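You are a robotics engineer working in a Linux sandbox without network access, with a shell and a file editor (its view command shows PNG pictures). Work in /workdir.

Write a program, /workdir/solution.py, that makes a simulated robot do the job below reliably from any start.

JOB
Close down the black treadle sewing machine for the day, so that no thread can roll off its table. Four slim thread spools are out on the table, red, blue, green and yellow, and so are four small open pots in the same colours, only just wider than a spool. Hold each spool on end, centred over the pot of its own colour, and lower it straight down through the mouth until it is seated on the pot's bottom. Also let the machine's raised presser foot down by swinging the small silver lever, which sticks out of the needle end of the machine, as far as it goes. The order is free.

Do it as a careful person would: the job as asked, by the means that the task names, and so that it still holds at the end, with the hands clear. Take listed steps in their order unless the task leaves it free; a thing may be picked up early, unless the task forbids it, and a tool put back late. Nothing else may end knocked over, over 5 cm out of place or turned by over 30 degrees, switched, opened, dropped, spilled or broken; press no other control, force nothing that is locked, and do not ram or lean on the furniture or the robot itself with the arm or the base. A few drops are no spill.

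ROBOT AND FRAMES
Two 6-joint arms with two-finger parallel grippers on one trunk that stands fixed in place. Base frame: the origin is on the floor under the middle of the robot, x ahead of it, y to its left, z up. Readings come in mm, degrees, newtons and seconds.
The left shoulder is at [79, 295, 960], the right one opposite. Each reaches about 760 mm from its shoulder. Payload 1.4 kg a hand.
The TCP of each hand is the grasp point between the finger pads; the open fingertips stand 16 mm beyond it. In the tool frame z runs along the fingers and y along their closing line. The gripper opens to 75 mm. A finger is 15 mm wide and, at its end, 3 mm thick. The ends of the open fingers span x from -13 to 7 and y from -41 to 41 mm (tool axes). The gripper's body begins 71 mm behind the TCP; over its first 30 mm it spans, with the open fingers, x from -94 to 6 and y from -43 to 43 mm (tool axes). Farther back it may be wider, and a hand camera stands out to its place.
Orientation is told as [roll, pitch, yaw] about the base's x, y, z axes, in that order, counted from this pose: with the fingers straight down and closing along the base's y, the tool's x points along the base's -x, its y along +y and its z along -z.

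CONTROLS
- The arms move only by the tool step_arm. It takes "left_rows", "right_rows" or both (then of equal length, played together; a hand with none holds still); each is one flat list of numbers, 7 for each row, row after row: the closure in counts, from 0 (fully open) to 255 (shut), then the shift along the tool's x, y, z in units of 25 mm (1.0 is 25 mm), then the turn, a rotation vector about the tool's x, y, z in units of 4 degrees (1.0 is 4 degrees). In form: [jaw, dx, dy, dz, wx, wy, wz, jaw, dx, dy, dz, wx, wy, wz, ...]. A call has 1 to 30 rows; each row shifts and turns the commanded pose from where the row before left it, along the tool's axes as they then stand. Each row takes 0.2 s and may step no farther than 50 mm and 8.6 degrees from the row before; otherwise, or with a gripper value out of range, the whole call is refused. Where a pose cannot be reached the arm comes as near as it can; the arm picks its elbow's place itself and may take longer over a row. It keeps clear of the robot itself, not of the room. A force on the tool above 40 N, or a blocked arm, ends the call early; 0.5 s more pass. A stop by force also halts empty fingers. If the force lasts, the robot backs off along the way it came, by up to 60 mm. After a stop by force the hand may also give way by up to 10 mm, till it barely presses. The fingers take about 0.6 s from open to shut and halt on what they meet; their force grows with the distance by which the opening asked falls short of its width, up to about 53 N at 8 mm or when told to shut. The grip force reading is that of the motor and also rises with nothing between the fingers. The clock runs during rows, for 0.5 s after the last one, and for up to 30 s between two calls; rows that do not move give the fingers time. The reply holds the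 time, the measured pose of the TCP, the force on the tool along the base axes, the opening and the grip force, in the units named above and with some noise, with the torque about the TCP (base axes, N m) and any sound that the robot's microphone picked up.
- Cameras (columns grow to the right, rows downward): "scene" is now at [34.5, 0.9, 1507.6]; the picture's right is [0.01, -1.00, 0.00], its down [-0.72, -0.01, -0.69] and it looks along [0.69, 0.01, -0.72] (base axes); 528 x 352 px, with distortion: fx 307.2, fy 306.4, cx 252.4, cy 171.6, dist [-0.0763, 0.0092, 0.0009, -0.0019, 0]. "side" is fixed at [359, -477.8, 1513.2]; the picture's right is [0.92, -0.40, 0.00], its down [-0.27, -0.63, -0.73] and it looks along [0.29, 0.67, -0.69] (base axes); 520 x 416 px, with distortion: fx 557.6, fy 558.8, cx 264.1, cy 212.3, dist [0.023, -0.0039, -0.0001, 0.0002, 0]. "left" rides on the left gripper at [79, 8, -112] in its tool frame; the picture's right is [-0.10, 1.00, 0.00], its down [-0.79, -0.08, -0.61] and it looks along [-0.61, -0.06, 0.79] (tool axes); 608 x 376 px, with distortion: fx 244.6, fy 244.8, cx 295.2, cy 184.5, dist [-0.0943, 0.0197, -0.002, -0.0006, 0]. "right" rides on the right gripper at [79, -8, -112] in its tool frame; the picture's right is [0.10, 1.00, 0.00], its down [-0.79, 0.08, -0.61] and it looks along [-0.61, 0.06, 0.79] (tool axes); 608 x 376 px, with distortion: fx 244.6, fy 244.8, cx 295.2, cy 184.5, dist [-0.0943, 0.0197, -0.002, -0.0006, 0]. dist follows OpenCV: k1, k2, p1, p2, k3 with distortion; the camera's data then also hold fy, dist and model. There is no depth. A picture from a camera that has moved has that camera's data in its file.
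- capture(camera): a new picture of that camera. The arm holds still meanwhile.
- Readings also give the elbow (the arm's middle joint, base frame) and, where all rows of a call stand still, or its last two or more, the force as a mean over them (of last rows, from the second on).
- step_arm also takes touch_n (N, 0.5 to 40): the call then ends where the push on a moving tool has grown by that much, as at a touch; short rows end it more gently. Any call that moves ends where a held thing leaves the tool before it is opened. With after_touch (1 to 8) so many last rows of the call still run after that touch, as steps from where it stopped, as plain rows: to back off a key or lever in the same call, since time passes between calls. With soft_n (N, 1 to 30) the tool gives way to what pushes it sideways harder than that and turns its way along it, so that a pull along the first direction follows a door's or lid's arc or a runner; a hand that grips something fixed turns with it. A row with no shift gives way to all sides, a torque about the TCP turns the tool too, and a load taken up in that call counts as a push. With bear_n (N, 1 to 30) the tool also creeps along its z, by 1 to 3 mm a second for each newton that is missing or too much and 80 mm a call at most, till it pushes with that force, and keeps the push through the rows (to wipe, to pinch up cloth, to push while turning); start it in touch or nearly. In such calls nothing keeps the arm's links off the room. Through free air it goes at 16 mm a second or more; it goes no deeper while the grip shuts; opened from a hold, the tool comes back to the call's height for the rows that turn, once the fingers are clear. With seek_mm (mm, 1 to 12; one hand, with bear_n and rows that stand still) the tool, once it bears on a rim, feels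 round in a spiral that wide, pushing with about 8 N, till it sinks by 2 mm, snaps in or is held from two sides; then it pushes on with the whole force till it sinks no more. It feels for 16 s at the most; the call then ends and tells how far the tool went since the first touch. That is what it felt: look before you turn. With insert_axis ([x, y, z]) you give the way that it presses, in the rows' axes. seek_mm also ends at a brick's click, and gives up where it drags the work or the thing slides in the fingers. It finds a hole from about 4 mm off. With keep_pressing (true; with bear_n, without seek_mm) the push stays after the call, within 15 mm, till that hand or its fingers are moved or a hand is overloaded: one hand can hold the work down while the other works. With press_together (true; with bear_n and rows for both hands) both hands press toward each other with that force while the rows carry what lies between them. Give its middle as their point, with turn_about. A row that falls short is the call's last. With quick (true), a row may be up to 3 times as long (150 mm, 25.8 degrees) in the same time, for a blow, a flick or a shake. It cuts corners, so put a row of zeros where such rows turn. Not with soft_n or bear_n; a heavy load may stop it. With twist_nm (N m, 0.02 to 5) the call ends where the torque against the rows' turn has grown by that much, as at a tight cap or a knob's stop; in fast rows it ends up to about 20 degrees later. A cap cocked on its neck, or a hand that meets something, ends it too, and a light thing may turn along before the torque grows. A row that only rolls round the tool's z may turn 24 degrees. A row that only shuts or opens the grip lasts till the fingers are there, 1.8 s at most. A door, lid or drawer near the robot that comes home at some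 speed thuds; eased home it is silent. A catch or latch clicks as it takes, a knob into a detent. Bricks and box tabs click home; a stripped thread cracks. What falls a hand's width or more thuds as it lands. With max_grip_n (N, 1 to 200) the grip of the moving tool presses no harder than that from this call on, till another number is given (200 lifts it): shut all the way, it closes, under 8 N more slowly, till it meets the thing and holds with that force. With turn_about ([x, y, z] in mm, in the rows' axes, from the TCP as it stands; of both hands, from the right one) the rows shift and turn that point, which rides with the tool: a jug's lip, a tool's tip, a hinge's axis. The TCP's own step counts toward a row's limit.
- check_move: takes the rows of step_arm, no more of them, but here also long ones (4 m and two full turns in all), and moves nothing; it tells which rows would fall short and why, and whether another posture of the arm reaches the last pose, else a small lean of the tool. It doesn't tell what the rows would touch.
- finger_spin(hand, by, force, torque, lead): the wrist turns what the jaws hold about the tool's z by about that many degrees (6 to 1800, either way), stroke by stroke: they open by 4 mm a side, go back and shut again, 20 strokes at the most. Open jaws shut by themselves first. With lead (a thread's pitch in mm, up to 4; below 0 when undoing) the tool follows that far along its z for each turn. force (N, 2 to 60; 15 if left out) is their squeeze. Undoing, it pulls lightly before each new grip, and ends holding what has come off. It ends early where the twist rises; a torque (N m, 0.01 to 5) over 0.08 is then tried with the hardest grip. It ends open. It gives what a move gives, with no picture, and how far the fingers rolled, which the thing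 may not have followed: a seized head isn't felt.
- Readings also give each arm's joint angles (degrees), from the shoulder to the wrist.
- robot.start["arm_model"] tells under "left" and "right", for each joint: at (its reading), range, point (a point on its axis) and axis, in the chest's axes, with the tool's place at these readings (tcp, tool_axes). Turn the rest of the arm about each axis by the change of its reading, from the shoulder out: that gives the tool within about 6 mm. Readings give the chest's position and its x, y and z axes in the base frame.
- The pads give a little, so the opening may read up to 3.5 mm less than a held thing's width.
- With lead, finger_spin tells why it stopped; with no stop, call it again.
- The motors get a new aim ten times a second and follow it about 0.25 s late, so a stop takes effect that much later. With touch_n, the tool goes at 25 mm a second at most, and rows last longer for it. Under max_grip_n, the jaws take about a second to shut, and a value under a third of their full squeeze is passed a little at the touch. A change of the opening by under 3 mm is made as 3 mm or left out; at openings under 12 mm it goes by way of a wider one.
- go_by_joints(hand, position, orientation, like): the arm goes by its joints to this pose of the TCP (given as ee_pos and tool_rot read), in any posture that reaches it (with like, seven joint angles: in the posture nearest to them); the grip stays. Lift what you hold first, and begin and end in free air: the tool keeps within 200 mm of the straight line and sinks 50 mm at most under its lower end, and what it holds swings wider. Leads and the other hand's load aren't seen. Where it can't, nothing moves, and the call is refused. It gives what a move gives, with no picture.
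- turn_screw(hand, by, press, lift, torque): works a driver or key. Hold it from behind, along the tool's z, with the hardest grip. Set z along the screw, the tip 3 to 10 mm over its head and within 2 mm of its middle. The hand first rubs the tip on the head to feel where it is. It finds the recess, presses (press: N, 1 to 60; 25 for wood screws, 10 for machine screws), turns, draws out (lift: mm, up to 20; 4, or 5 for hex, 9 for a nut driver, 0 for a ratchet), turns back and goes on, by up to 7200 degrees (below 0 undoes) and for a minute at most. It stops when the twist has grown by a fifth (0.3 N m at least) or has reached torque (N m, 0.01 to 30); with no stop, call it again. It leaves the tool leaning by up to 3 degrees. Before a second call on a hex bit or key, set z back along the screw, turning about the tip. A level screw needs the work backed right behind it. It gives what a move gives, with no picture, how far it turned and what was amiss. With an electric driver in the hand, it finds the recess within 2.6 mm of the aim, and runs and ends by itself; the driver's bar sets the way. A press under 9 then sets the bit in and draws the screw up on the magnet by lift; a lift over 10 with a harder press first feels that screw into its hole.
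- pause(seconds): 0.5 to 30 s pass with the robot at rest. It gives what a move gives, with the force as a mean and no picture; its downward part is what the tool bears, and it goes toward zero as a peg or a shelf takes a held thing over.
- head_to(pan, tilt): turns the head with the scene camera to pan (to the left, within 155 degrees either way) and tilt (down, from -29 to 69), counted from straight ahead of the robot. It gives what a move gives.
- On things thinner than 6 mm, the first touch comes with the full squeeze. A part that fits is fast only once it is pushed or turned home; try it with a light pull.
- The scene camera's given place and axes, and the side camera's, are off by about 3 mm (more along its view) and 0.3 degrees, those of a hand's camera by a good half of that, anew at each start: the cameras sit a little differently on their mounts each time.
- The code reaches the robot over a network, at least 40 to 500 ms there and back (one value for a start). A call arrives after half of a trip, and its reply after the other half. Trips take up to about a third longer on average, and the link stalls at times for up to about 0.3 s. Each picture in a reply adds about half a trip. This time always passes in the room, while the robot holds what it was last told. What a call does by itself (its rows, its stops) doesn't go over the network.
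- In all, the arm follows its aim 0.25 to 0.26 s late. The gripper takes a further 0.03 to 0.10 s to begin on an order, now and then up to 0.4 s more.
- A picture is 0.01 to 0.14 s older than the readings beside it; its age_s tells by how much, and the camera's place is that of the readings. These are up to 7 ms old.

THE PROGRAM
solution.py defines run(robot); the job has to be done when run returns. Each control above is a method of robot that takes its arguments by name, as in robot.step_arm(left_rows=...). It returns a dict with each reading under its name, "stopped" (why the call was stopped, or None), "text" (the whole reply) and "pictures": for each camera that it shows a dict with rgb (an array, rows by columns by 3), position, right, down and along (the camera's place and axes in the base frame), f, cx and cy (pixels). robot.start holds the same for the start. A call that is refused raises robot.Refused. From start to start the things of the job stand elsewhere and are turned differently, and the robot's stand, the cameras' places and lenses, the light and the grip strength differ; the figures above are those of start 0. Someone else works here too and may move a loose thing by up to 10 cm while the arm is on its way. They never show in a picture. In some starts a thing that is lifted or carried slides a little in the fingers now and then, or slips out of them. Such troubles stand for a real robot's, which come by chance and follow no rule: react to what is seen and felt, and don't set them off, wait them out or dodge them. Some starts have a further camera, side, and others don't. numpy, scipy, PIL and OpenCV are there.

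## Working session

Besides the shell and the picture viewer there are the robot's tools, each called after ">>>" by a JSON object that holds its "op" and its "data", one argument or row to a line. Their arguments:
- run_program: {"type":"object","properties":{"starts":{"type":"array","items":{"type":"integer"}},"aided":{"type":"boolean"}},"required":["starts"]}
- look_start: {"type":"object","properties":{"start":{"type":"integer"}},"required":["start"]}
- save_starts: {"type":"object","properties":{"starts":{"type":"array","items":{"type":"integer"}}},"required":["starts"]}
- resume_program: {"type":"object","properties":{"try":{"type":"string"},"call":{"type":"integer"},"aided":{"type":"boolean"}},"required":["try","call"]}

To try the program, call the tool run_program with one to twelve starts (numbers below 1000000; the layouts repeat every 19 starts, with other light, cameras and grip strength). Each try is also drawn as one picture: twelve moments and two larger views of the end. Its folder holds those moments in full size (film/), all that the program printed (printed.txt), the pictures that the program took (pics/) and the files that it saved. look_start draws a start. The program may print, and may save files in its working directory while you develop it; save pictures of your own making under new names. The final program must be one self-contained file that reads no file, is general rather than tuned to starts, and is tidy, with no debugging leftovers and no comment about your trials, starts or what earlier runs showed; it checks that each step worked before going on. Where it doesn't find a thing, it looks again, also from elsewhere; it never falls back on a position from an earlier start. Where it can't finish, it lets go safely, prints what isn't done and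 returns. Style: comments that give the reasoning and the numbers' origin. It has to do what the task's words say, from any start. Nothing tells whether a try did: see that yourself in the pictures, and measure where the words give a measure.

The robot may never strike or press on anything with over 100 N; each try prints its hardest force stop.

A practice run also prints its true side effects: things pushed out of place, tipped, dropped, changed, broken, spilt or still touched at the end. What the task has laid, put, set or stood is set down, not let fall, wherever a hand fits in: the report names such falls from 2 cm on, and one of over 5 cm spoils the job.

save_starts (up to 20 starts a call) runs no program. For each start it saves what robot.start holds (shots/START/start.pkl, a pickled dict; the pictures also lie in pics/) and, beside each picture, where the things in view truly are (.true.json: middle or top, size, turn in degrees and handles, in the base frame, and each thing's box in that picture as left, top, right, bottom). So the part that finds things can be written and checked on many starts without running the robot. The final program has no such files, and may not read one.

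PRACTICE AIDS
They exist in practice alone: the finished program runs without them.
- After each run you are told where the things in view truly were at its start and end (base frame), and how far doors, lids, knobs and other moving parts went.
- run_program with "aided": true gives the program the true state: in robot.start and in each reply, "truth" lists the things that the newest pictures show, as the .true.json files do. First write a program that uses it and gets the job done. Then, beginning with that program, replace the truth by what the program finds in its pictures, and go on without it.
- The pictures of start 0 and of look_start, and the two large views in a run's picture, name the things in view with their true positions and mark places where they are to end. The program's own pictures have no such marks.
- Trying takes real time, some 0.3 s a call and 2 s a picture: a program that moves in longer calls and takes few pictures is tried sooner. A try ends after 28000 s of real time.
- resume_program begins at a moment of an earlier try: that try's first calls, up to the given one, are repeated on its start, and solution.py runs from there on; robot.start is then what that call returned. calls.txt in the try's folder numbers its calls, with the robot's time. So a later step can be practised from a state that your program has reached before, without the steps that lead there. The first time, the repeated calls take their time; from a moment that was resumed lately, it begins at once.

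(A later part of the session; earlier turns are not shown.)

```bash
cd /workdir; cat src/g_job.py
```

```text
# ---------------------------------------------------------------------------- the job
GRIP_N = 22  # holds a spool from swinging and does it no harm
CARRY = POT_H + 24  # a spool's foot at this height clears the spools that stand in their pots
PARKED = {"left": frame([250, 480, 1050], hand_axes(20, 30)),  # out of the head's view
          "right": frame([300, -330, 1000], hand_axes(0, 45))}
HEAD_VIEWS = ((0, 50), (-18, 46), (18, 54), (0, 62))


class Job:
    def __init__(self, robot):
        self.robot = robot
        left, right = Arm(robot, "left"), Arm(robot, "right")
        left.partner, right.partner = right, left
        self.arms = {"left": left, "right": right}
        self.world = World(robot, self.arms)
        self.eyes = []  # the cameras that watch the present step
        self.lever = LEVER_SWING  # as it was last felt
        self.foot_down = False
        self.tries = dict.fromkeys(COLOURS, 0)
        self.in_order = False  # whether the last step left the hands free and everything known

    # ---- moving
    def load(self, arm):
        return next((s for s in self.world.spools.values() if s.holder == arm.side), None)

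    def follow(self, arm, path, **options):
        stopped = arm.follow(path, **options)
        self.world.follow_arms()
        spool = self.load(arm)
        if spool and arm.opening < 15:
            spool.lose()
            raise Trouble(f"the {spool.name} has slipped out of the fingers")
        if stopped:
            raise Trouble(f"the {arm.side} arm was {stopped}")

    def travel(self, arm, goal):
        with contextlib.suppress(self.robot.Refused):  # only mends the rows' slight drift
            arm.go(arm.fk(arm.command))
        self.follow(arm, route(self.world, arm, goal))

    def slide(self, arm, goal, pace=8, **options):
        path = straight_line(self.world, arm, goal, pace)
        if arm.slack(path[-1]) < -4:
            raise Trouble(f"the {arm.side} arm is at the end of its reach")
        self.follow(arm, path, **options)

    def rise(self, arm, height):
        goal = shifted(self.world.tool(arm), height * UP)
        self.follow(arm, straight_line(self.world, arm, goal, 8))

    def settle(self, arm, goal, tolerance, watch):
        """Move the TCP to a goal, which every look revises."""
        for _ in range(6):
            self.slide(arm, goal())
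            watch()
            miss = (goal() - self.world.tool(arm))[:3, 3]
            if np.hypot(*miss[:2]) < tolerance and abs(miss[2]) < tolerance:
                return
        raise Trouble(f"the {arm.side} hand stays {np.linalg.norm(miss):.1f} mm off its aim")

    def park(self, arm):
        if not self.world.machine.known:
            arm.go(PARKED[arm.side])  # the hands begin well above the table
        elif np.linalg.norm((self.world.tool(arm) - PARKED[arm.side])[:3, 3]) > 40:
            self.travel(arm, PARKED[arm.side])

    # ---- looking
    def watch(self, things, names=None):
        """Look with the cameras; each of the things has to be seen by one of them."""
        seen = set().union(*(self.world.look(name)[0] for name in names or self.eyes))
        if not seen >= set(things):
            seen |= self.world.look("scene")[0]
        for thing in things:
            if thing not in seen:
                raise Trouble(f"the {thing.name} is not seen where it was")

    def survey(self):
        """Find the machine and the loose things with the head, turning it if need be."""
        world = self.world
        for pan, tilt in HEAD_VIEWS:
            self.arms["left"].hear(self.robot.head_to(pan=pan, tilt=tilt))
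            if not world.machine.known:
                world.capture("scene")
                pose = find_machine(world)
                if pose is None:
                    continue
                world.place(world.machine, pose, [9, 9, 0, 0, 0, 2.5])
            for thing in world.look("scene")[1] - {world.machine}:
                if not thing.pot:
                    thing.lose()
            if world.jar is None:
                world.jar = find_jar(world)
            find_things(world)
            world.look("scene")
            if len(world.things) == 8 and world.jar is not None:
                return
        if not world.machine.known:
            raise Trouble("the sewing machine is not to be seen")
        self.arms["left"].hear(self.robot.head_to(pan=HEAD_VIEWS[0][0], tilt=HEAD_VIEWS[0][1]))
        for arm in self.arms.values():
            if len(world.things) < 8:
                self.search(arm)

    def search(self, arm):
        """Look for what is missing with a hand's camera. A spool may be in its pot already."""
        world = self.world
        lost = [s for s in world.spools.values() if not s.known and world.pots[s.colour].known]
        spots = [world.foot(world.pots[s.colour]) for s in lost]
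        pose = lookout(world, arm, spots or [apply(world.pose(world.machine), BARE_TABLE.mean(axis=0))],
                       [world.tool(arm.partner)])
        if pose is None:
            return
        self.travel(arm, pose)
        world.look(arm.side)
        for spool in lost:
            self.confirm_seated(spool, [arm.side])
        find_things(world)
        world.look(arm.side)
        self.park(arm)

    def confirm_seated(self, spool, names):
        """Do these cameras show the spool standing on its pot's bottom? If not, it is lost."""
        world = self.world
        world.seat(spool)
        seen = set().union(*(world.look(name)[0] for name in names))
        if not ({spool, spool.pot} <= seen and abs(world.foot(spool)[2] - TABLE - POT_FLOOR) < 3):
            spool.lose()
        return spool.known

    def post(self, arm, spots, busy):
        """Set the other hand where its camera watches this arm's work from the side."""
        world, other = self.world, arm.partner
        pose = lookout(world, other, spots, busy)
        self.eyes = [arm.side, "scene" if pose is None else other.side]
        if pose is None:
            return self.park(other)
        if hand_gap(apply(pose, hull(other)), apply(world.tool(arm), hull(arm))) < 60:
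            self.park(arm)
        self.travel(other, pose)
        world.look(other.side)

    # ---- the spools
    def take(self, arm, spool, yaw, pitch):
        world, planned = self.world, self.world.foot(spool)

        def over(height, back=0):
            pose = holding(world.foot(spool), yaw, pitch)
            return shifted(pose, height * UP - back * unit(pose[:3, 2] * [1, 1, 0]))

        def watch(names=None):
            self.watch([spool], names)
            if np.linalg.norm(world.foot(spool) - planned) > 20:
                raise Trouble(f"the {spool.name} has been moved")
            if gap(world, apply(over(0), hull(arm, OPEN)), [spool]) < 1:
                raise Trouble(f"there is no room round the {spool.name}")

        arm.grip(OPEN)
        self.travel(arm, over(100, 70))
        watch([arm.side])
        # This look has shown the arm's errors, which change what it can reach.
        _, _, pitch, yaw, _ = plan(world, [spool.colour], [arm])
        self.travel(arm, over(55, 10))
        watch()
        self.settle(arm, lambda: over(GRIP_DEPTH + 10), 4.5, lambda: watch([arm.side]))
        self.settle(arm, lambda: over(0), 2.5, watch)
        arm.grip(0, GRIP_N)
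        # The pads give up to 3.5 mm, and the spool is 23 to 25 mm across.
        if not 17 < arm.opening < 28:
            raise Trouble(f"the fingers shut to {arm.opening:.0f} mm on the {spool.name}")
        world.attach(spool, arm.side)
        world.loosen(spool, [0.7, 2.5, 0.7, 2, 1, 0])  # the closing pads centre it
        self.rise(arm, CARRY)
        self.watch([spool])

    def upright(self, arm, spool, foot):
        """Pose of the TCP at which the held spool stands upright on this point."""
        held = self.world.pose(spool)
        return frame(foot, turn_onto(held[:3, 2], UP)) @ shifted(self.world.tool(arm), -held[:3, 3])

    def enter(self, arm, spool, pot, watch):
        """Bring the held spool's foot through the pot's mouth. The arm scatters as much as the
        spool has play, so the spool leans a little: its near edge dips in first, and is drawn
        against the near wall, which centres it. Only the aim across that way has to be exact."""
        world = self.world

        def place():  # of the foot from the middle of the mouth: outward, to the left, up
            return arm.heading() @ (world.foot(spool) - world.foot(pot) - POT_H * UP)

        def leaning(at):
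            foot = world.foot(pot) + POT_H * UP + at @ arm.heading()
            lean = frame(foot, turn(-LEAN * arm.heading()[1]))
            return lean @ shifted(self.upright(arm, spool, foot), -foot)

        def nudge(way):
            goal = arm.nudged(apply(inverse(world.tool(arm)), world.foot(spool)), way)
            self.follow(arm, joint_line(arm, arm.q, goal, 3.5), free=False)

        def steer(outward, upward):
            nudge(([outward, 0, upward] - place()) * [1, 0, 1])

        for aside in (0, 0, 0.6, -0.6, 0, 1.2, -1.2, 0):  # the estimate may be off by this much
            start = np.array([4, aside, 7])
            self.slide(arm, leaning(start), pace=6)
            for _ in range(5):
                watch()
                miss = start - place()
                if (abs(miss) > [3.5, 3, 5]).any() or abs(world.pose(spool)[:3, 2] @ arm.heading()[1]) > 0.05:
                    self.slide(arm, leaning(start), pace=6)
                elif abs(miss[1]) > 0.45:
                    nudge(miss * [0, 1, 0])
                else:
                    break
            else:
                watch()
            if abs(start - place())[1] > 1.2:
                continue
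            steer(3, -3.5)  # the soft arm bears on the rim with 1 N or so
            steer(-4.5, -4)
            steer(place()[0] - 2, -9)
            world.loosen(pot, 3 * World.STANDING)
            watch()
            if -4.5 < place()[2] < -2.5:  # the far edge may only just hang on the rim
                nudge([-4, 0, -5])
                world.loosen(pot, 2 * World.STANDING)
                watch()
            if place()[2] < -4.5:
                return
            self.rise(arm, 8 - place()[2])
            world.loosen(pot, World.STANDING)
        raise Trouble(f"the {spool.name} does not go into its pot")

    def put(self, arm, spool, pot):
        world, planned = self.world, self.world.foot(pot)

        def watch():
            self.watch([spool, pot])
            if np.linalg.norm(world.foot(pot) - planned) > 30:
                raise Trouble(f"the {pot.name} has been moved")
            if gap(world, apply(self.upright(arm, spool, world.foot(pot)), hull(arm, OPEN)), [pot]) < 0:
                raise Trouble(f"there is no room round the {pot.name}")

        grip = self.upright(arm, spool, np.zeros(3))
        grip = twist([0, 0, 0, 0, 0, -bearing([0, 0], grip[:3, 2])]) @ grip
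        filled = {c for c in COLOURS if world.spools[c].pot}
        cost, yaw = cheapest(world, stances(world, arm, pot, {0: grip}), spool.colour,
                             filled).get(0, (np.inf, None))
        if cost > 100:
            raise Trouble(f"the {arm.side} hand has no reach or room at the {pot.name}")
        self.travel(arm, frame(planned + CARRY * UP, turn([0, 0, yaw])) @ grip)
        watch()
        self.enter(arm, spool, pot, watch)
        # Aiming 4 mm below the floor seats the spool for sure, with under 2 N.
        for height in (POT_FLOOR + 15, POT_FLOOR - 4, POT_FLOOR - 8):
            self.slide(arm, self.upright(arm, spool, world.foot(pot) + height * UP), 4, free=False)
            world.loosen(pot, 1.5 * World.STANDING)
            watch()
            if world.foot(spool)[2] < TABLE + POT_FLOOR + 1:
                return
        # If the spool has slid up in the fingers, they meet the rim just before it is down.
        if world.foot(spool)[2] > TABLE + POT_FLOOR + 10:
            raise Trouble(f"the {spool.name} does not go down to the pot's bottom")

    def set_down(self, arm, spool):
        """Stand the held spool on a free spot of the table near by."""
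        world, below = self.world, self.world.foot(spool) * [1, 1, 0] + TABLE * UP

        def cost(foot):
            pose = self.upright(arm, spool, foot)
            room = gap(world, np.vstack([apply(pose, hull(arm, OPEN)), foot + 35 * UP])) - SPOOL_R
            return (np.linalg.norm(foot - below) / 50 + crowding(room)
                    + want(arm.slack(world.joints_for(arm, pose)), 13, 2))

        spots = world.grid(below, 180, 15)[:, :3, 3]
        foot = min(spots[world.on_table(spots, 30)], key=cost, default=below)
        self.travel(arm, self.upright(arm, spool, foot + CARRY * UP))
        for height in (15, -4):
            self.watch([], [arm.side])
            self.slide(arm, self.upright(arm, spool, foot + height * UP), 5, free=False)
        arm.grip(OPEN)
        world.place(spool, frame(np.r_[world.foot(spool)[:2], TABLE]), 3 * World.STANDING)

    def store_next(self, colours):
        world = self.world
        colour, arm, pitch, take_yaw, put_yaw = plan(world, colours, list(self.arms.values()))
        self.tries[colour] += 1
        spool, pot = world.spools[colour], world.pots[colour]
        spots = [world.foot(spool), world.foot(pot)]
        self.post(arm, spots, [holding(spots[0], take_yaw, pitch), holding(spots[1], put_yaw, pitch)])
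        self.take(arm, spool, take_yaw, pitch)
        try:
            self.put(arm, spool, pot)
        except Trouble as trouble:
            print(trouble)
            if spool.holder:
                self.rise(arm, TABLE + CARRY - world.foot(spool)[2])
                self.watch([spool, pot])
                self.put(arm, spool, pot)
        arm.grip(OPEN)
        spool.lose()
        self.rise(arm, max(10, TABLE + SPOOL_H + 35 - world.tool(arm)[2, 3]))
        if not self.confirm_seated(spool, self.eyes):
            raise Trouble(f"the {spool.name} is not seated in its pot")

    def store_spools(self):
        world = self.world
        while colours := [c for c in COLOURS if not world.spools[c].pot and self.tries[c] < 4]:
            found = [c for c in colours if world.spools[c].known and world.pots[c].known]
            if not found:
                self.tries[colours[0]] += 1
                raise Trouble(f"the {colours[0]} spool or pot is not to be found")
            self.store_next(found)

    # ---- the lever
    def swing_lever(self, arm, stance):
        """Swing the held paddle up in strokes, pulling harder wherever it stalls, till it has
        clicked or come to the place of its stop, and one more stroke takes it no farther."""
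        world = self.world

        def stroke(aim, pull):
            along = unit((paddle(world, aim - 1) - paddle(world, aim))[:3, 3])
            command = arm.straining(world.joints_for(arm, pinching(world, stance, aim)[0]), pull * along)
            # A call that ends as blocked has pulled all the same, and leaves the arm slack.
            arm.send(list(arm.command + eased(3)[:, None] * (command - arm.command)))
            world.follow_arms()
            if arm.opening < 7:
                raise Trouble("the lever has slipped out of the fingers")
            self.lever = min(np.arange(-15, LEVER_SWING + 15, 0.5), key=lambda a: np.linalg.norm(
                (pinching(world, stance, a)[0] - world.tool(arm))[:3, 3]))

        pull, stalls, arm.sounds = 3, 0, ""
        for _ in range(18):
            before = self.lever
            stroke(before - np.clip(before + 3, 3, 14), pull)
            stalls = stalls + 1 if before - self.lever < 2 else 0
            clicked = self.lever < 10 and "click" in arm.sounds
            if self.lever < 10 and stalls >= (1 if clicked else 3):
                return stroke(self.lever - 2, 1.5)  # eased off, the opening hand will not jump
            if before - self.lever < 8 and not clicked:
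                pull = min(pull + 1.5, 15)
        stroke(self.lever, 0)
        raise Trouble(f"the lever sticks {self.lever:.0f} degrees before its stop")

    def lower_foot(self):
        world = self.world
        arm, stance = lever_stance(world)

        def before(distance):
            pose = pinching(world, stance, np.clip(self.lever, 0, LEVER_SWING))[0]
            return shifted(pose, -distance * pose[:3, 2])

        self.park(arm.partner)
        self.eyes = [arm.side]
        arm.grip(LEVER_OPEN)
        self.travel(arm, before(70))
        self.watch([world.machine])
        try:
            self.settle(arm, lambda: before(25), 3.5, lambda: self.watch([]))
            self.settle(arm, lambda: before(0), 2.5, lambda: self.watch([]))
            arm.grip(0, 28)
            if not 9 < arm.opening < 22:  # the paddle is 15 to 17 mm across, by the slant
                raise Trouble(f"the fingers shut to {arm.opening:.0f} mm on the lever")
            self.swing_lever(arm, stance)
            self.foot_down = True
        finally:
            arm.grip(LEVER_OPEN - 3)
            self.follow(arm, straight_line(world, arm, drawn_back(world.tool(arm)), 6), free=False)

    # ---- the whole
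    def clear_hands(self):
        """Set down what is held, and take both hands up and out of the way."""
        world = self.world
        for arm in self.arms.values():
            if self.load(arm):
                self.rise(arm, max(0, TABLE + CARRY - world.foot(self.load(arm))[2]))
                self.set_down(arm, self.load(arm))
            arm.grip(max(OPEN, arm.opening))
            if world.tool(arm)[2, 3] < TABLE + 100:
                self.rise(arm, TABLE + 105 - world.tool(arm)[2, 3])
        for arm in sorted(self.arms.values(), key=lambda arm: world.tool(arm)[2, 3]):
            self.park(arm)

    def persist(self, step, attempts):
        """Try a step; after any trouble, clear the hands and look at everything afresh."""
        for _ in range(attempts):
            try:
                if not self.in_order:
                    self.clear_hands()
                    self.survey()
                self.in_order = False
                step()
                self.in_order = True
                return
            except (Trouble, self.robot.Refused) as trouble:
                print(trouble)

    def finish(self):
        self.clear_hands()
        self.survey()

    def run(self):
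        self.persist(self.store_spools, 8)
        self.persist(self.lower_foot, 3)
        self.persist(self.finish, 2)
        for colour, spool in self.world.spools.items():
            if not (spool.pot and spool.known):
                print(f"Not done: the {colour} spool is not seen in its pot.")
        if not self.foot_down:
            print("Not done: the presser foot is not down.")


def run(robot):
    Job(robot).run()
```

```bash
cd /workdir; cat src/c_picture.py src/d_world.py
```

```text
# ---------------------------------------------------------------------------- pictures
def picture_pose(data):
    u, _, vt = np.linalg.svd(np.array([data["right"], data["down"], data["along"]], float).T)
    return frame(data["position"], u @ vt)


def ring_points(rings):
    angles = np.linspace(0, 2 * np.pi, 24, endpoint=False)
    return np.array([[r * np.cos(a), r * np.sin(a), h] for r, h in rings for a in angles])


def probes(radius, heights, arcs):
    """Points on the edge of a round thing's colour as a camera sees it. A row holds the point
    (to the side, to the back, along the axis) and the edge's normal (to the side, upward)."""
    return np.array([[s * radius, 0, h, s, 0] for s in (-1, 1) for h in heights]
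                    + [[r * np.cos(a), back * r * np.sin(a), h, up * back * np.cos(a), up * np.sin(a)]
                       for r, h, back, up in arcs for a in np.radians([50, 77, 103, 130])])


SHAPES = {kind: ring_points(rings) for kind, rings in RINGS.items()}
# At its top a spool's colour ends before the pale tube, a pot's behind the mouth.
PROBES = {"spool": probes(12.2, (9, 17, 25, 33, 41), ((11, 5, -1, -1), (6.5, 53.5, -1, 1))),
          "pot": probes(16.2, (8, 15, 22, 29, 36), ((15.5, 2, -1, -1), (16.4, 38, 1, 1)))}


class Picture:
    """One picture with its lens, and maps of how well each pixel has each colour."""

    def __init__(self, data):
        self.data, self.pose = data, picture_pose(data)
        rgb = np.asarray(data["rgb"], np.float32)
        self.height, self.width = rgb.shape[:2]
        self.rgb = cv2.GaussianBlur(rgb, (0, 0), 0.7)
        self.logs = np.log(self.rgb + 8)
        # Log ratios of red and of blue to green hardly change with light and shade.
        self.hue = self.logs[..., [0, 2]] - self.logs[..., [1]]
        self.maps = {}

    def cast(self, points):
        """The camera's colour cast, from points of the bare table; None if too few show."""
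        pixels = self.project(points)[None]
        pale = self.sample(self.logs, pixels)[0].min(axis=1) > 4.3
        if pale.sum() >= 40:
            return np.median(self.sample(self.hue, pixels)[0][pale], axis=0) - TABLE_HUE
        return None

    def balance(self, cast):
        """The limits lie between the cream table, the greys and the things' palest faces."""
        a, b = np.moveaxis(self.hue - np.float32(cast), 2, 0)
        self.maps = {
            "red": ramp(a, 0.2, 0.4) * ramp(a + b, 0.02, 0.2),
            "blue": ramp(b - a, 0.08, 0.25) * ramp(b, 0.01, 0.1),
            "green": ramp(-a, 0.03, 0.14) * ramp(-b, -0.13, -0.04),
            "yellow": ramp(-b, 0.3, 0.46) * ramp(-a, -0.42, -0.3) * ramp(a, -0.12, -0.02),
            "dark": -self.logs.mean(axis=2),
        }

    def project(self, points):
        """Pixels of points in the camera's frame; those far outside the view go to (-99, -99)."""
        z = np.maximum(points[..., 2], 1.0)
        x, y = points[..., 0] / z, points[..., 1] / z
        r2 = x * x + y * y
        k1, k2, p1, p2, k3 = self.data.get("dist", np.zeros(5))
        gain = 1 + r2 * (k1 + r2 * (k2 + r2 * k3))
        u = self.data["f"] * (x * gain + 2 * p1 * x * y + p2 * (r2 + 2 * x * x)) + self.data["cx"]
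        v = (self.data.get("fy", self.data["f"])
             * (y * gain + p1 * (r2 + 2 * y * y) + 2 * p2 * x * y) + self.data["cy"])
        return np.where((r2 < 9)[..., None], np.stack([u, v], -1), -99.0)

    @staticmethod
    def sample(image, pixels, smooth=cv2.INTER_LINEAR):
        """Values at an array (rows, columns, 2) of pixels; zero outside the picture."""
        return cv2.remap(image, pixels.astype(np.float32), None, smooth)

    def cover(self, points):
        """Mask of the convex hull of points in the camera's frame."""
        mask = np.zeros((self.height, self.width), np.uint8)
        pixels = self.project(points)
        pixels = pixels[pixels[:, 0] != -99]
        if len(pixels) > 2:
            cv2.fillConvexPoly(mask, cv2.convexHull(pixels.round().astype(np.int32)), 1)
        return mask

    def outline(self, pose, kind):
        """Points along the silhouette of a round thing, in its frame, and their normals."""
        points = SHAPES[kind]
        pixels = self.project(apply(pose, points))
        if (pixels[:, 0] == -99).any():
            return np.zeros((0, 3)), np.zeros((0, 2))
        hull = cv2.convexHull(pixels.astype(np.float32), returnPoints=False)[:, 0]
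        sides = pixels[np.roll(hull, -1)] - pixels[hull]
        ends = np.r_[0, np.cumsum(np.linalg.norm(sides, axis=1) + 1e-9)]
        along = np.linspace(0, ends[-1], min(120, int(ends[-1] / 1.5) + 1), endpoint=False)
        k = np.searchsorted(ends, along, "right") - 1
        part = ((along - ends[k]) / (ends[k + 1] - ends[k]))[:, None]
        return (points[hull[k]] * (1 - part) + points[np.roll(hull, -1)[k]] * part,
                unit(sides[k, ::-1] * [1, -1]))

    def curve(self, pose, points, tangents, outward):
        """Normals in the picture of a fixed edge, given by points in the thing's frame."""
        pixels = self.project(apply(pose, points))
        normals = unit(self.project(apply(pose, points + tangents)) - pixels)[:, ::-1] * [1, -1]
        away = self.project(apply(pose, points + outward)) - pixels
        return points, normals * np.sign((normals * away).sum(axis=1))[:, None]

    def edges(self, colour, pixels, normals, reach):
        """Offset along each normal of the sharp edge where the colour ends (nan for none), and
        whether that tells anything: before a ground of the same colour no edge is to be had."""
        t = np.arange(-reach - 6, reach + 6.01, 0.5)
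        lines = pixels[:, None] + t[None, :, None] * normals[:, None]
        rgb = self.sample(self.rgb, lines, cv2.INTER_CUBIC)
        member = self.sample(self.maps[colour], lines)
        k = np.arange(12, len(t) - 12)
        # A glossy side pales towards its rim, so the colour is sought up to 6 px inside.
        drop = np.clip(np.max([member[:, k - j] for j in (3, 6, 9, 12)], axis=0)
                       - np.mean([member[:, k + j] for j in (3, 4, 5, 6)], axis=0), 0, 1)
        slope = np.zeros(member.shape)
        slope[:, 1:-1] = np.linalg.norm(rgb[:, 2:] - rgb[:, :-2], axis=2)
        peak = (slope[:, k] >= slope[:, k - 1]) & (slope[:, k] > slope[:, k + 1])
        sharp = np.clip(slope[:, k] - (slope[:, k - 4] + slope[:, k + 4]) / 2, 0, None)
        score = (drop * np.sqrt(sharp) * peak * (slope[:, k] > 4) * (drop > 0.35)
                 * np.exp(-(t[k] / reach) ** 2))
        row, best = np.arange(len(pixels)), k[score.argmax(axis=1)]
        a, b, c = (slope[row, best + j] for j in (-1, 0, 1))
        offset = t[best] + 0.25 * (a - c) / np.minimum(a - 2 * b + c, -1e-6)
        found = score.max(axis=1) > 0
        return np.where(found, offset, np.nan), found | (member[:, t > reach + 3].mean(axis=1) < 0.5)

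    def match(self, kind, colour, feet, axes, clear):
        """For many guesses of a thing's foot and axis in the camera's frame: by how much more
        the colour lies just inside the silhouette than just outside (1 at best), and the share
        of the silhouette that is in clear view."""
        table = PROBES[kind]
        view = feet + axes * table[:, 2].mean()
        pixel = np.linalg.norm(view, axis=1)[:, None, None] / self.data["f"]
        side = unit(np.cross(axes, view))
        up = unit(np.cross(view, side))
        back = np.cross(side, axes) * np.sign((np.cross(side, axes) * up).sum(axis=1))[:, None]
        points = feet[:, None] + table[:, :3] @ np.stack([side, back, axes], 1)
        normals = table[:, 3:] @ np.stack([side, up], 1)
        # Blur against the pale table eats into the colour, so the inner margin is the wider.
        inside = self.project(points - normals * np.maximum(2.4, 2.4 * pixel))
        outside = self.project(points + normals * np.maximum(2.0, 1.2 * pixel))
        shown = self.sample(clear, inside) * self.sample(clear, outside)
        gain = self.sample(self.maps[colour], inside) - self.sample(self.maps[colour], outside)
        return (gain * shown).sum(axis=1) / (shown.sum(axis=1) + 2), shown.mean(axis=1)

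    def overhead(self, camera, image, xs, ys, z):
        """The image laid out on the level plane at height z, with x along its rows."""
        x, y = np.meshgrid(xs, ys)
        points = np.stack([x, y, np.full(x.shape, z)], -1)
        return self.sample(image, self.project(apply(inverse(camera), points)))


# ---------------------------------------------------------------------------- the estimate
class Thing:
    """A spool, a pot or the machine. Its pose is anchor, then six entries of the state. The
    anchor is in the base frame, or in that of the holding arm's camera, or of the pot it is in."""

    def __init__(self, kind, colour, first):
        self.kind, self.colour, self.state = kind, colour, np.arange(first, first + 6)
        self.name = "machine" if kind == "machine" else f"{colour} {kind}"
        self.lose()

    def lose(self):
        self.anchor = self.holder = self.pot = None

    @property
    def known(self):
        return self.anchor is not None and (self.pot is None or self.pot.known)


class World:
    """Kalman filter over the errors of the robot's readings and the poses of the things."""

    # Standard deviations, from comparing the joint readings with poses fitted to pictures.
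    OFFSET = np.array([0.7, 0.7, 0.7, 1.5, 2.5, 3.0])     # each joint's steady error
    PLAY = np.array([0.1, 0.15, 0.15, 0.3, 0.35, 0.35])   # its backlash and flex,
    PLAY_TRAVEL = np.array([2, 8, 8, 8, 2, 2.0])          # renewed over this much travel
    MOUNT = np.array([2, 2, 2, 0.4, 0.4, 0.4])
    HEAD = np.array([2.5, 2.5, 4, 0.3, 0.3, 0.3])
    STANDING = np.array([1, 1, 0, 0, 0, 0.0])

    def __init__(self, robot, arms):
        self.robot, self.arms = robot, arms
        self.head = np.arange(6)
        self.errors = {"left": np.arange(6, 24).reshape(3, 6),    # offset, play, mount
                       "right": np.arange(24, 42).reshape(3, 6)}
        self.spools = {c: Thing("spool", c, 42 + 6 * k) for k, c in enumerate(COLOURS)}
        self.pots = {c: Thing("pot", c, 66 + 6 * k) for k, c in enumerate(COLOURS)}
        self.machine = Thing("machine", "dark", 90)
        self.jar = None
        # Blur lets the pale table eat into every outline, by about 0.4 px as the camera may be.
        self.swelling = {"scene": 96, "left": 97, "right": 98}
        arm = np.r_[self.OFFSET, self.PLAY, self.MOUNT]
        self.x = np.r_[np.zeros(96), [-0.4] * 3]
        self.P = np.diag(np.r_[self.HEAD, arm, arm, np.zeros(54), [0.2] * 3] ** 2)
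        self.last_q = {side: arm.q for side, arm in arms.items()}
        self.random = np.random.default_rng(0)
        self.casts = dict.fromkeys(("scene", *arms), (0, 0))
        self.picture = None

    @property
    def things(self):
        return [t for t in (*self.spools.values(), *self.pots.values()) if t.known]

    # ---- poses under a state
    def camera(self, name, x=None):
        x = self.x if x is None else x
        if name == "scene":
            return self.picture.pose @ twist(x[self.head])
        arm, (offset, play, mount) = self.arms[name], x[self.errors[name]]
        return arm.fk(arm.q + offset + play) @ arm.mount @ twist(mount)

    def tool(self, arm):
        """Where the TCP truly is: the fingers are taken to sit rigidly before the camera."""
        return self.camera(arm.side) @ inverse(arm.mount)

    def joints_for(self, arm, pose):
        """The joint readings at which the TCP truly has this pose."""
        offset, play, mount = self.x[self.errors[arm.side]]
        return arm.ik(pose @ arm.mount @ inverse(arm.mount @ twist(mount))) - offset - play

    def tool_at(self, arm, q):
        offset, play, mount = self.x[self.errors[arm.side]]
        return arm.fk(q + offset + play) @ arm.mount @ twist(mount) @ inverse(arm.mount)

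    def pose(self, thing, x=None):
        x = self.x if x is None else x
        pose = thing.anchor @ twist(x[thing.state])
        if thing.pot:
            return self.pose(thing.pot, x) @ pose
        return self.camera(thing.holder, x) @ pose if thing.holder else pose

    def foot(self, thing):
        return self.pose(thing)[:3, 3]

    def on_table(self, points, margin=4):
        """Which points lie over the open table before and beside the machine."""
        x, y, _ = apply(inverse(self.pose(self.machine)), points).T
        free = (y < BED_Y[0] - margin) | ((x < BED_X[0] - margin) & (y < 20))
        if self.jar is not None:
            free &= np.linalg.norm((points - self.jar)[:, :2], axis=1) > JAR_R
        return free & (abs(x) < 420) & (y > TABLE_FRONT + margin)

    # ---- changes of the state
    def place(self, thing, pose, spread):
        """Start a thing's estimate afresh at this pose in the base frame."""
        thing.lose()
        thing.anchor = pose
        self.x[thing.state] = 0
        self.P[thing.state, :] = self.P[:, thing.state] = 0
        self.loosen(thing, spread)

    def seat(self, spool):
        """Let a spool stand in its pot, at a height that the next looks have to confirm."""
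        self.place(spool, frame(POT_FLOOR * UP), [0.8, 0.8, 4, 1.5, 1.5, 0])
        spool.pot = self.pots[spool.colour]

    def loosen(self, thing, spread):
        """Allow for a move by this much. A held spool swings about the grip."""
        ways = np.eye(6) * spread
        if thing.holder:
            ways[:3] += np.cross(GRIP_POINT, np.radians(ways[3:]), axisb=0, axisc=0)
        self.P[np.ix_(thing.state, thing.state)] += ways @ ways.T

    def attach(self, thing, side):
        """Let a thing ride with a hand, keeping what is known of its pose. Its y axis is
        turned along the closing line, so that its ways of sliding are entries of the state."""
        self.follow_arms()
        pose = self.pose(thing)
        y = pose[:3, :3].T @ self.tool(self.arms[side])[:3, 1]
        spin = twist(np.r_[0, 0, 0, 0, 0, np.degrees(np.arctan2(-y[0], y[1]))])
        anchor = inverse(self.camera(side)) @ pose @ spin

        def in_hand(x):
            return untwist(inverse(self.camera(side, x) @ anchor) @ self.pose(thing, x) @ spin)

        change = np.eye(len(self.x))
        change[thing.state] = jacobian(in_hand, self.x, self.columns(side, [thing]))[1]
        self.P = change @ self.P @ change.T
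        self.x[thing.state] = 0
        thing.anchor, thing.holder = anchor, side

    def follow_arms(self):
        for side, arm in self.arms.items():
            keep = np.exp(-abs(arm.q - self.last_q[side]) / self.PLAY_TRAVEL)
            play = self.errors[side][1]
            self.x[play] *= keep
            self.P[play, :] *= keep[:, None]
            self.P[:, play] *= keep
            self.P[play, play] += (1 - keep ** 2) * self.PLAY ** 2
            self.last_q[side] = arm.q

    def columns(self, name, things):
        """The entries of the state that bear on this camera's view of these things."""
        sides = {name, *(t.holder for t in things)} & set(self.arms)
        parts = ([self.head] * (name == "scene") + [self.errors[s].ravel() for s in sides]
                 + [t.state for t in things] + [t.pot.state for t in things if t.pot])
        return [k for k in np.concatenate(parts) if self.P[k, k] > 0]

    # ---- looking
    def capture(self, name):
        self.name = name
        self.picture = Picture(self.robot.capture(camera=name)["pictures"][name])
        self.follow_arms()
        if self.machine.known:
            cast = self.picture.cast(apply(self.seen_from(self.machine), BARE_TABLE))
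            self.casts[name] = self.casts[name] if cast is None else cast
        self.picture.balance(self.casts[name])
        self.blocked = np.zeros((self.picture.height, self.picture.width), np.uint8)
        for side, arm in self.arms.items():
            view = inverse(self.camera(name)) @ self.tool(arm)
            for part, points in hand_points(side, arm.opening).items():
                if side != name or part in ("finger", "other finger", "body"):
                    self.blocked |= self.picture.cover(apply(view, points))

    def seen_from(self, thing, x=None):
        return inverse(self.camera(self.name, x)) @ self.pose(thing, x)

    def clear_views(self, x):
        """For each thing, the pixels where neither a hand nor another thing spoils its edge."""
        poses = {t: self.seen_from(t, x) for t in self.things}
        covers = {t: self.picture.cover(apply(p, SHAPES[t.kind])) for t, p in poses.items()}
        far = {t: np.linalg.norm(apply(p, 25 * UP)) for t, p in poses.items()}
        views = {}
        for thing in (*self.spools.values(), *self.pots.values(), self.machine):
            hidden = self.blocked * (thing.holder != self.name)
            for other, cover in covers.items():
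                if other is not thing and (far[other] < far.get(thing, np.inf)
                                           or other.colour == thing.colour):
                    hidden = hidden | cover
            hidden = cv2.dilate(hidden.astype(np.uint8), np.ones((5, 5), np.uint8))
            hidden[:4], hidden[-4:], hidden[:, :4], hidden[:, -4:] = 1, 1, 1, 1
            views[thing] = 1 - hidden.astype(np.float32)
        return views

    def contours(self, thing, pose, clear):
        """The edges to look for: (map, points in the thing's frame, normals in the picture)."""
        picture, found = self.picture, []
        if thing.kind == "machine":  # the front and the left edge of the black bed
            for ends, along, out in (
                    ([[BED_X[0] + 5, BED_Y[0], 1], [230, BED_Y[0], 1]], [1, 0, 0], [0, -1, 0]),
                    ([[BED_X[0], BED_Y[0] + 5, 1], [BED_X[0], -10, 1]], [0, 1, 0], [-1, 0, 0])):
                found.append(("dark", *picture.curve(pose, np.linspace(*ends, 40), along, out)))
        else:
            found.append((thing.colour, *picture.outline(pose, thing.kind)))
        eye = inverse(pose)[:3, 3]
        if thing.kind == "spool":  # the pale tube breaks the coloured outline
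            clear = clear * (1 - cv2.dilate(picture.cover(apply(pose, SHAPES["core"])),
                                            np.ones((3, 3), np.uint8)))
        if thing.kind == "pot" and self.name != "scene" and eye[2] - POT_H > 0.2 * np.hypot(*eye[:2]):
            angles = np.arctan2(eye[1], eye[0]) + np.linspace(-1, 1, 20)  # the mouth's near edge
            out = np.stack([np.cos(angles), np.sin(angles), 0 * angles], 1)
            found.append(("dark", *picture.curve(pose, MOUTH_R * out + POT_H * UP,
                                                 np.cross(UP, out), out)))
        for colour, points, normals in found:
            if len(points):
                pixels = picture.project(apply(pose, points))
                shown = picture.sample(clear, pixels[None])[0] > 0.5
                if shown.sum() >= 5:
                    yield colour, points[shown], normals[shown], pixels[shown]

    def fit(self, things, x, reaches):
        """Iterated update by the things' edges, beginning at x. Returns the new state, its
        covariance, and for each thing in view the counts of edge points (fitting, sought)."""
        picture, views = self.picture, self.clear_views(x)
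        for reach in reaches:
            H, gradient, counts = np.zeros(self.P.shape), np.zeros(len(x)), {}
            for thing in things:
                pose = self.seen_from(thing, x)
                parts = [(points, normals, *picture.edges(colour, pixels, normals, reach))
                         for colour, points, normals, pixels
                         in self.contours(thing, pose, views[thing])]
                if not parts:
                    continue
                points, normals, offsets, telling = (np.concatenate(p) for p in zip(*parts))
                offsets -= x[self.swelling[self.name]]
                counts[thing] = (int((abs(offsets) < 1.5).sum()), int(telling.sum()))
                if np.isfinite(offsets).sum() < max(5, 0.25 * telling.sum()):
                    continue
                weights = np.nan_to_num(1 / (1 + (offsets / (0.35 * reach)) ** 2)) / 0.8 ** 2
                by_pose = jacobian(lambda v: (picture.project(apply(pose @ twist(v), points))
                                              * normals).sum(axis=1), np.zeros(6), range(6))[1]
                J = by_pose @ jacobian(lambda y: untwist(inverse(pose) @ self.seen_from(thing, y)),
                                       x, self.columns(self.name, [thing]))[1]
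                J[:, self.swelling[self.name]] = 1
                # Errors that a whole outline shares: a shift and a swelling by gloss and blur,
                # a little of its size, and a width, a taper and a length that depend on its
                # facets. In its own hand's camera a spool shows the same errors every time.
                round_thing, along = thing.kind != "machine", points[:, 2] / 25 - 1
                width = 0.015 * (by_pose[:, :2] * points[:, :2]).sum(axis=1) * round_thing
                shape = np.column_stack([np.full(len(points), 0.3), width, width * along,
                                         0.3 * by_pose[:, 2] * along * round_thing])
                shared = np.column_stack([0.25 * normals, shape * (4 if thing.holder == self.name else 1),
                                          0.003 * by_pose[:, :3] @ inverse(pose)[:3, 3]])
                weighted = shared * weights[:, None]
                W = np.diag(weights) - weighted @ np.linalg.solve(
                    shared.T @ weighted + np.eye(shared.shape[1]), weighted.T)
                H += J.T @ W @ J
                gradient += J.T @ W @ np.nan_to_num(offsets)
            P = np.linalg.solve(np.eye(len(x)) + self.P @ H, self.P)
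            x = self.x + P @ (H @ (x - self.x) + gradient)
        return x, (P + P.T) / 2, counts

    def aim(self, things):
        """The state whose hand camera lays the things best over their colours: a random search
        within the camera's uncertainty, for where that is too wide for the search for edges."""
        camera = self.camera(self.name)
        _, J = jacobian(lambda x: untwist(inverse(camera) @ self.camera(self.name, x)),
                        self.x, self.columns(self.name, []))
        spread = J @ self.P @ J.T
        root, best = np.linalg.cholesky(spread), np.zeros(6)
        if np.trace(spread[3:, 3:]) < 1.5 ** 2:
            return self.x
        whole = np.ones((self.picture.height, self.picture.width), np.float32)
        for width, count in ((1.3, 3000), (0.4, 600), (0.15, 400)):
            guesses = best + width * self.random.standard_normal((count, 6))
            guesses[0] = best
            moves = np.array([inverse(twist(root @ g)) for g in guesses])
            total = -0.02 * (guesses ** 2).sum(axis=1)
            for thing in things:
                poses = moves @ self.seen_from(thing)
                total += self.picture.match(thing.kind, thing.colour, poses[:, :3, 3],
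                                            poses[:, :3, 2], whole)[0]
            best = guesses[total.argmax()]
        return self.x + self.P @ J.T @ np.linalg.solve(spread, root @ best)

    def best_of(self, thing, poses, clear, x=None):
        """Scores of guesses at a thing's pose in the base frame."""
        poses = inverse(self.camera(self.name, x)) @ poses
        score, shown = self.picture.match(thing.kind, thing.colour, poses[:, :3, 3],
                                          poses[:, :3, 2], clear)
        return score * (shown > 0.3)

    @staticmethod
    def grid(centre, half, step):
        """Upright poses on a square grid round a point."""
        ticks = np.arange(-half, half + step / 2, step)
        poses = np.tile(frame(centre), (len(ticks) ** 2, 1, 1))
        poses[:, :2, 3] += list(itertools.product(ticks, ticks))
        return poses

    def refit(self, thing, x, pose, spread):
        """Fit one thing alone, as if moved by this spread, from this pose and with the camera as
        x has it. Changes nothing; returns its counts of edge points and its part of the state."""
        kept = self.x, self.P
        self.x, self.P, start = x, np.zeros(self.P.shape), x.copy()
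        self.loosen(thing, spread)
        start[thing.state] = untwist(twist(x[thing.state]) @ inverse(self.pose(thing, x)) @ pose)
        fitted, _, counts = self.fit([thing], start, (8, 5, 3, 2))
        self.x, self.P = kept
        return *counts.get(thing, (0, 0)), fitted[thing.state]

    def recheck(self, thing, x, clear, good, sought):
        """Do a thing's edges fit plainly better somewhere else? Then let it have moved there."""
        pose, gone = self.pose(thing, x), good < 0.45 * sought
        if thing.holder:  # it may slide along itself, or swing about the grip near its top
            grip, spread = frame(GRIP_POINT), [2.5, 0.5, 5, 1, 7, 0]
            guesses = np.array([pose @ grip @ twist([ahead, 0, up, 0, swing, 0]) @ inverse(grip)
                                for ahead in (-6, -3, 0, 3, 6) for up in range(-16, 9, 2)
                                for swing in range(-24, 25, 4)])
        else:
            guesses, spread = self.grid(pose[:3, 3], 120 if gone else 21, 3), 50 * self.STANDING
            guesses = guesses[self.on_table(guesses[:, :3, 3]) | (not gone)]
        scores = self.best_of(thing, np.r_[[pose], guesses], clear, x)[1:]
        starts = [pose] + [guesses[k] for k in np.argsort(scores)[-1:] if scores[k] > 0.5]
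        # An outline must not fit better merely by hiding behind something.
        share, state = max(((fits / max(shown, 0.8 * sought, 25), state) for fits, shown, state
                            in (self.refit(thing, x, start, spread) for start in starts)),
                           key=lambda fit: fit[0])
        if share < max(0.65, good / sought + 0.15):
            return False
        self.loosen(thing, spread)
        x[thing.state] = state
        return True

    def look(self, name):
        """Take a picture and correct the estimate. Returns the things that were seen and those
        that were in clear view but not there."""
        self.capture(name)
        for thing in self.things:  # a held spool may creep; the rest only sway on their facets
            self.loosen(thing, [0.1, 0.05, 0.3, 0.1, 0.4, 0] if thing.holder
                        else 0.05 * self.STANDING)
        standing = [t for t in self.things if not t.holder]
        x = self.x if name == "scene" else self.aim(standing)
        things = self.things + [self.machine] * self.machine.known
        x, P, counts = self.fit(things, x, (9, 6, 4, 2.5, 2))
        views = self.clear_views(x)
        moved = [t for t, (good, sought) in counts.items()
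                 if t is not self.machine and not t.pot and t.holder in (None, name)
                 and sought >= 18 and good < 0.78 * sought
                 and self.recheck(t, x, views[t], good, sought)]
        if moved:
            x, P, counts = self.fit(things, x, (7, 5, 3.5, 2.5, 2))
        seen = {t for t, (good, sought) in counts.items() if good >= max(8, 0.45 * sought)}
        missing = {t for t, (good, sought) in counts.items() if sought >= 25 and good < 0.3 * sought}
        if missing:  # stray edges near a thing that is not there must not bend the estimate
            x, P, _ = self.fit([t for t in things if t not in missing], x, (4, 2.5, 2))
        self.x, self.P = x, P
        return seen, missing
```

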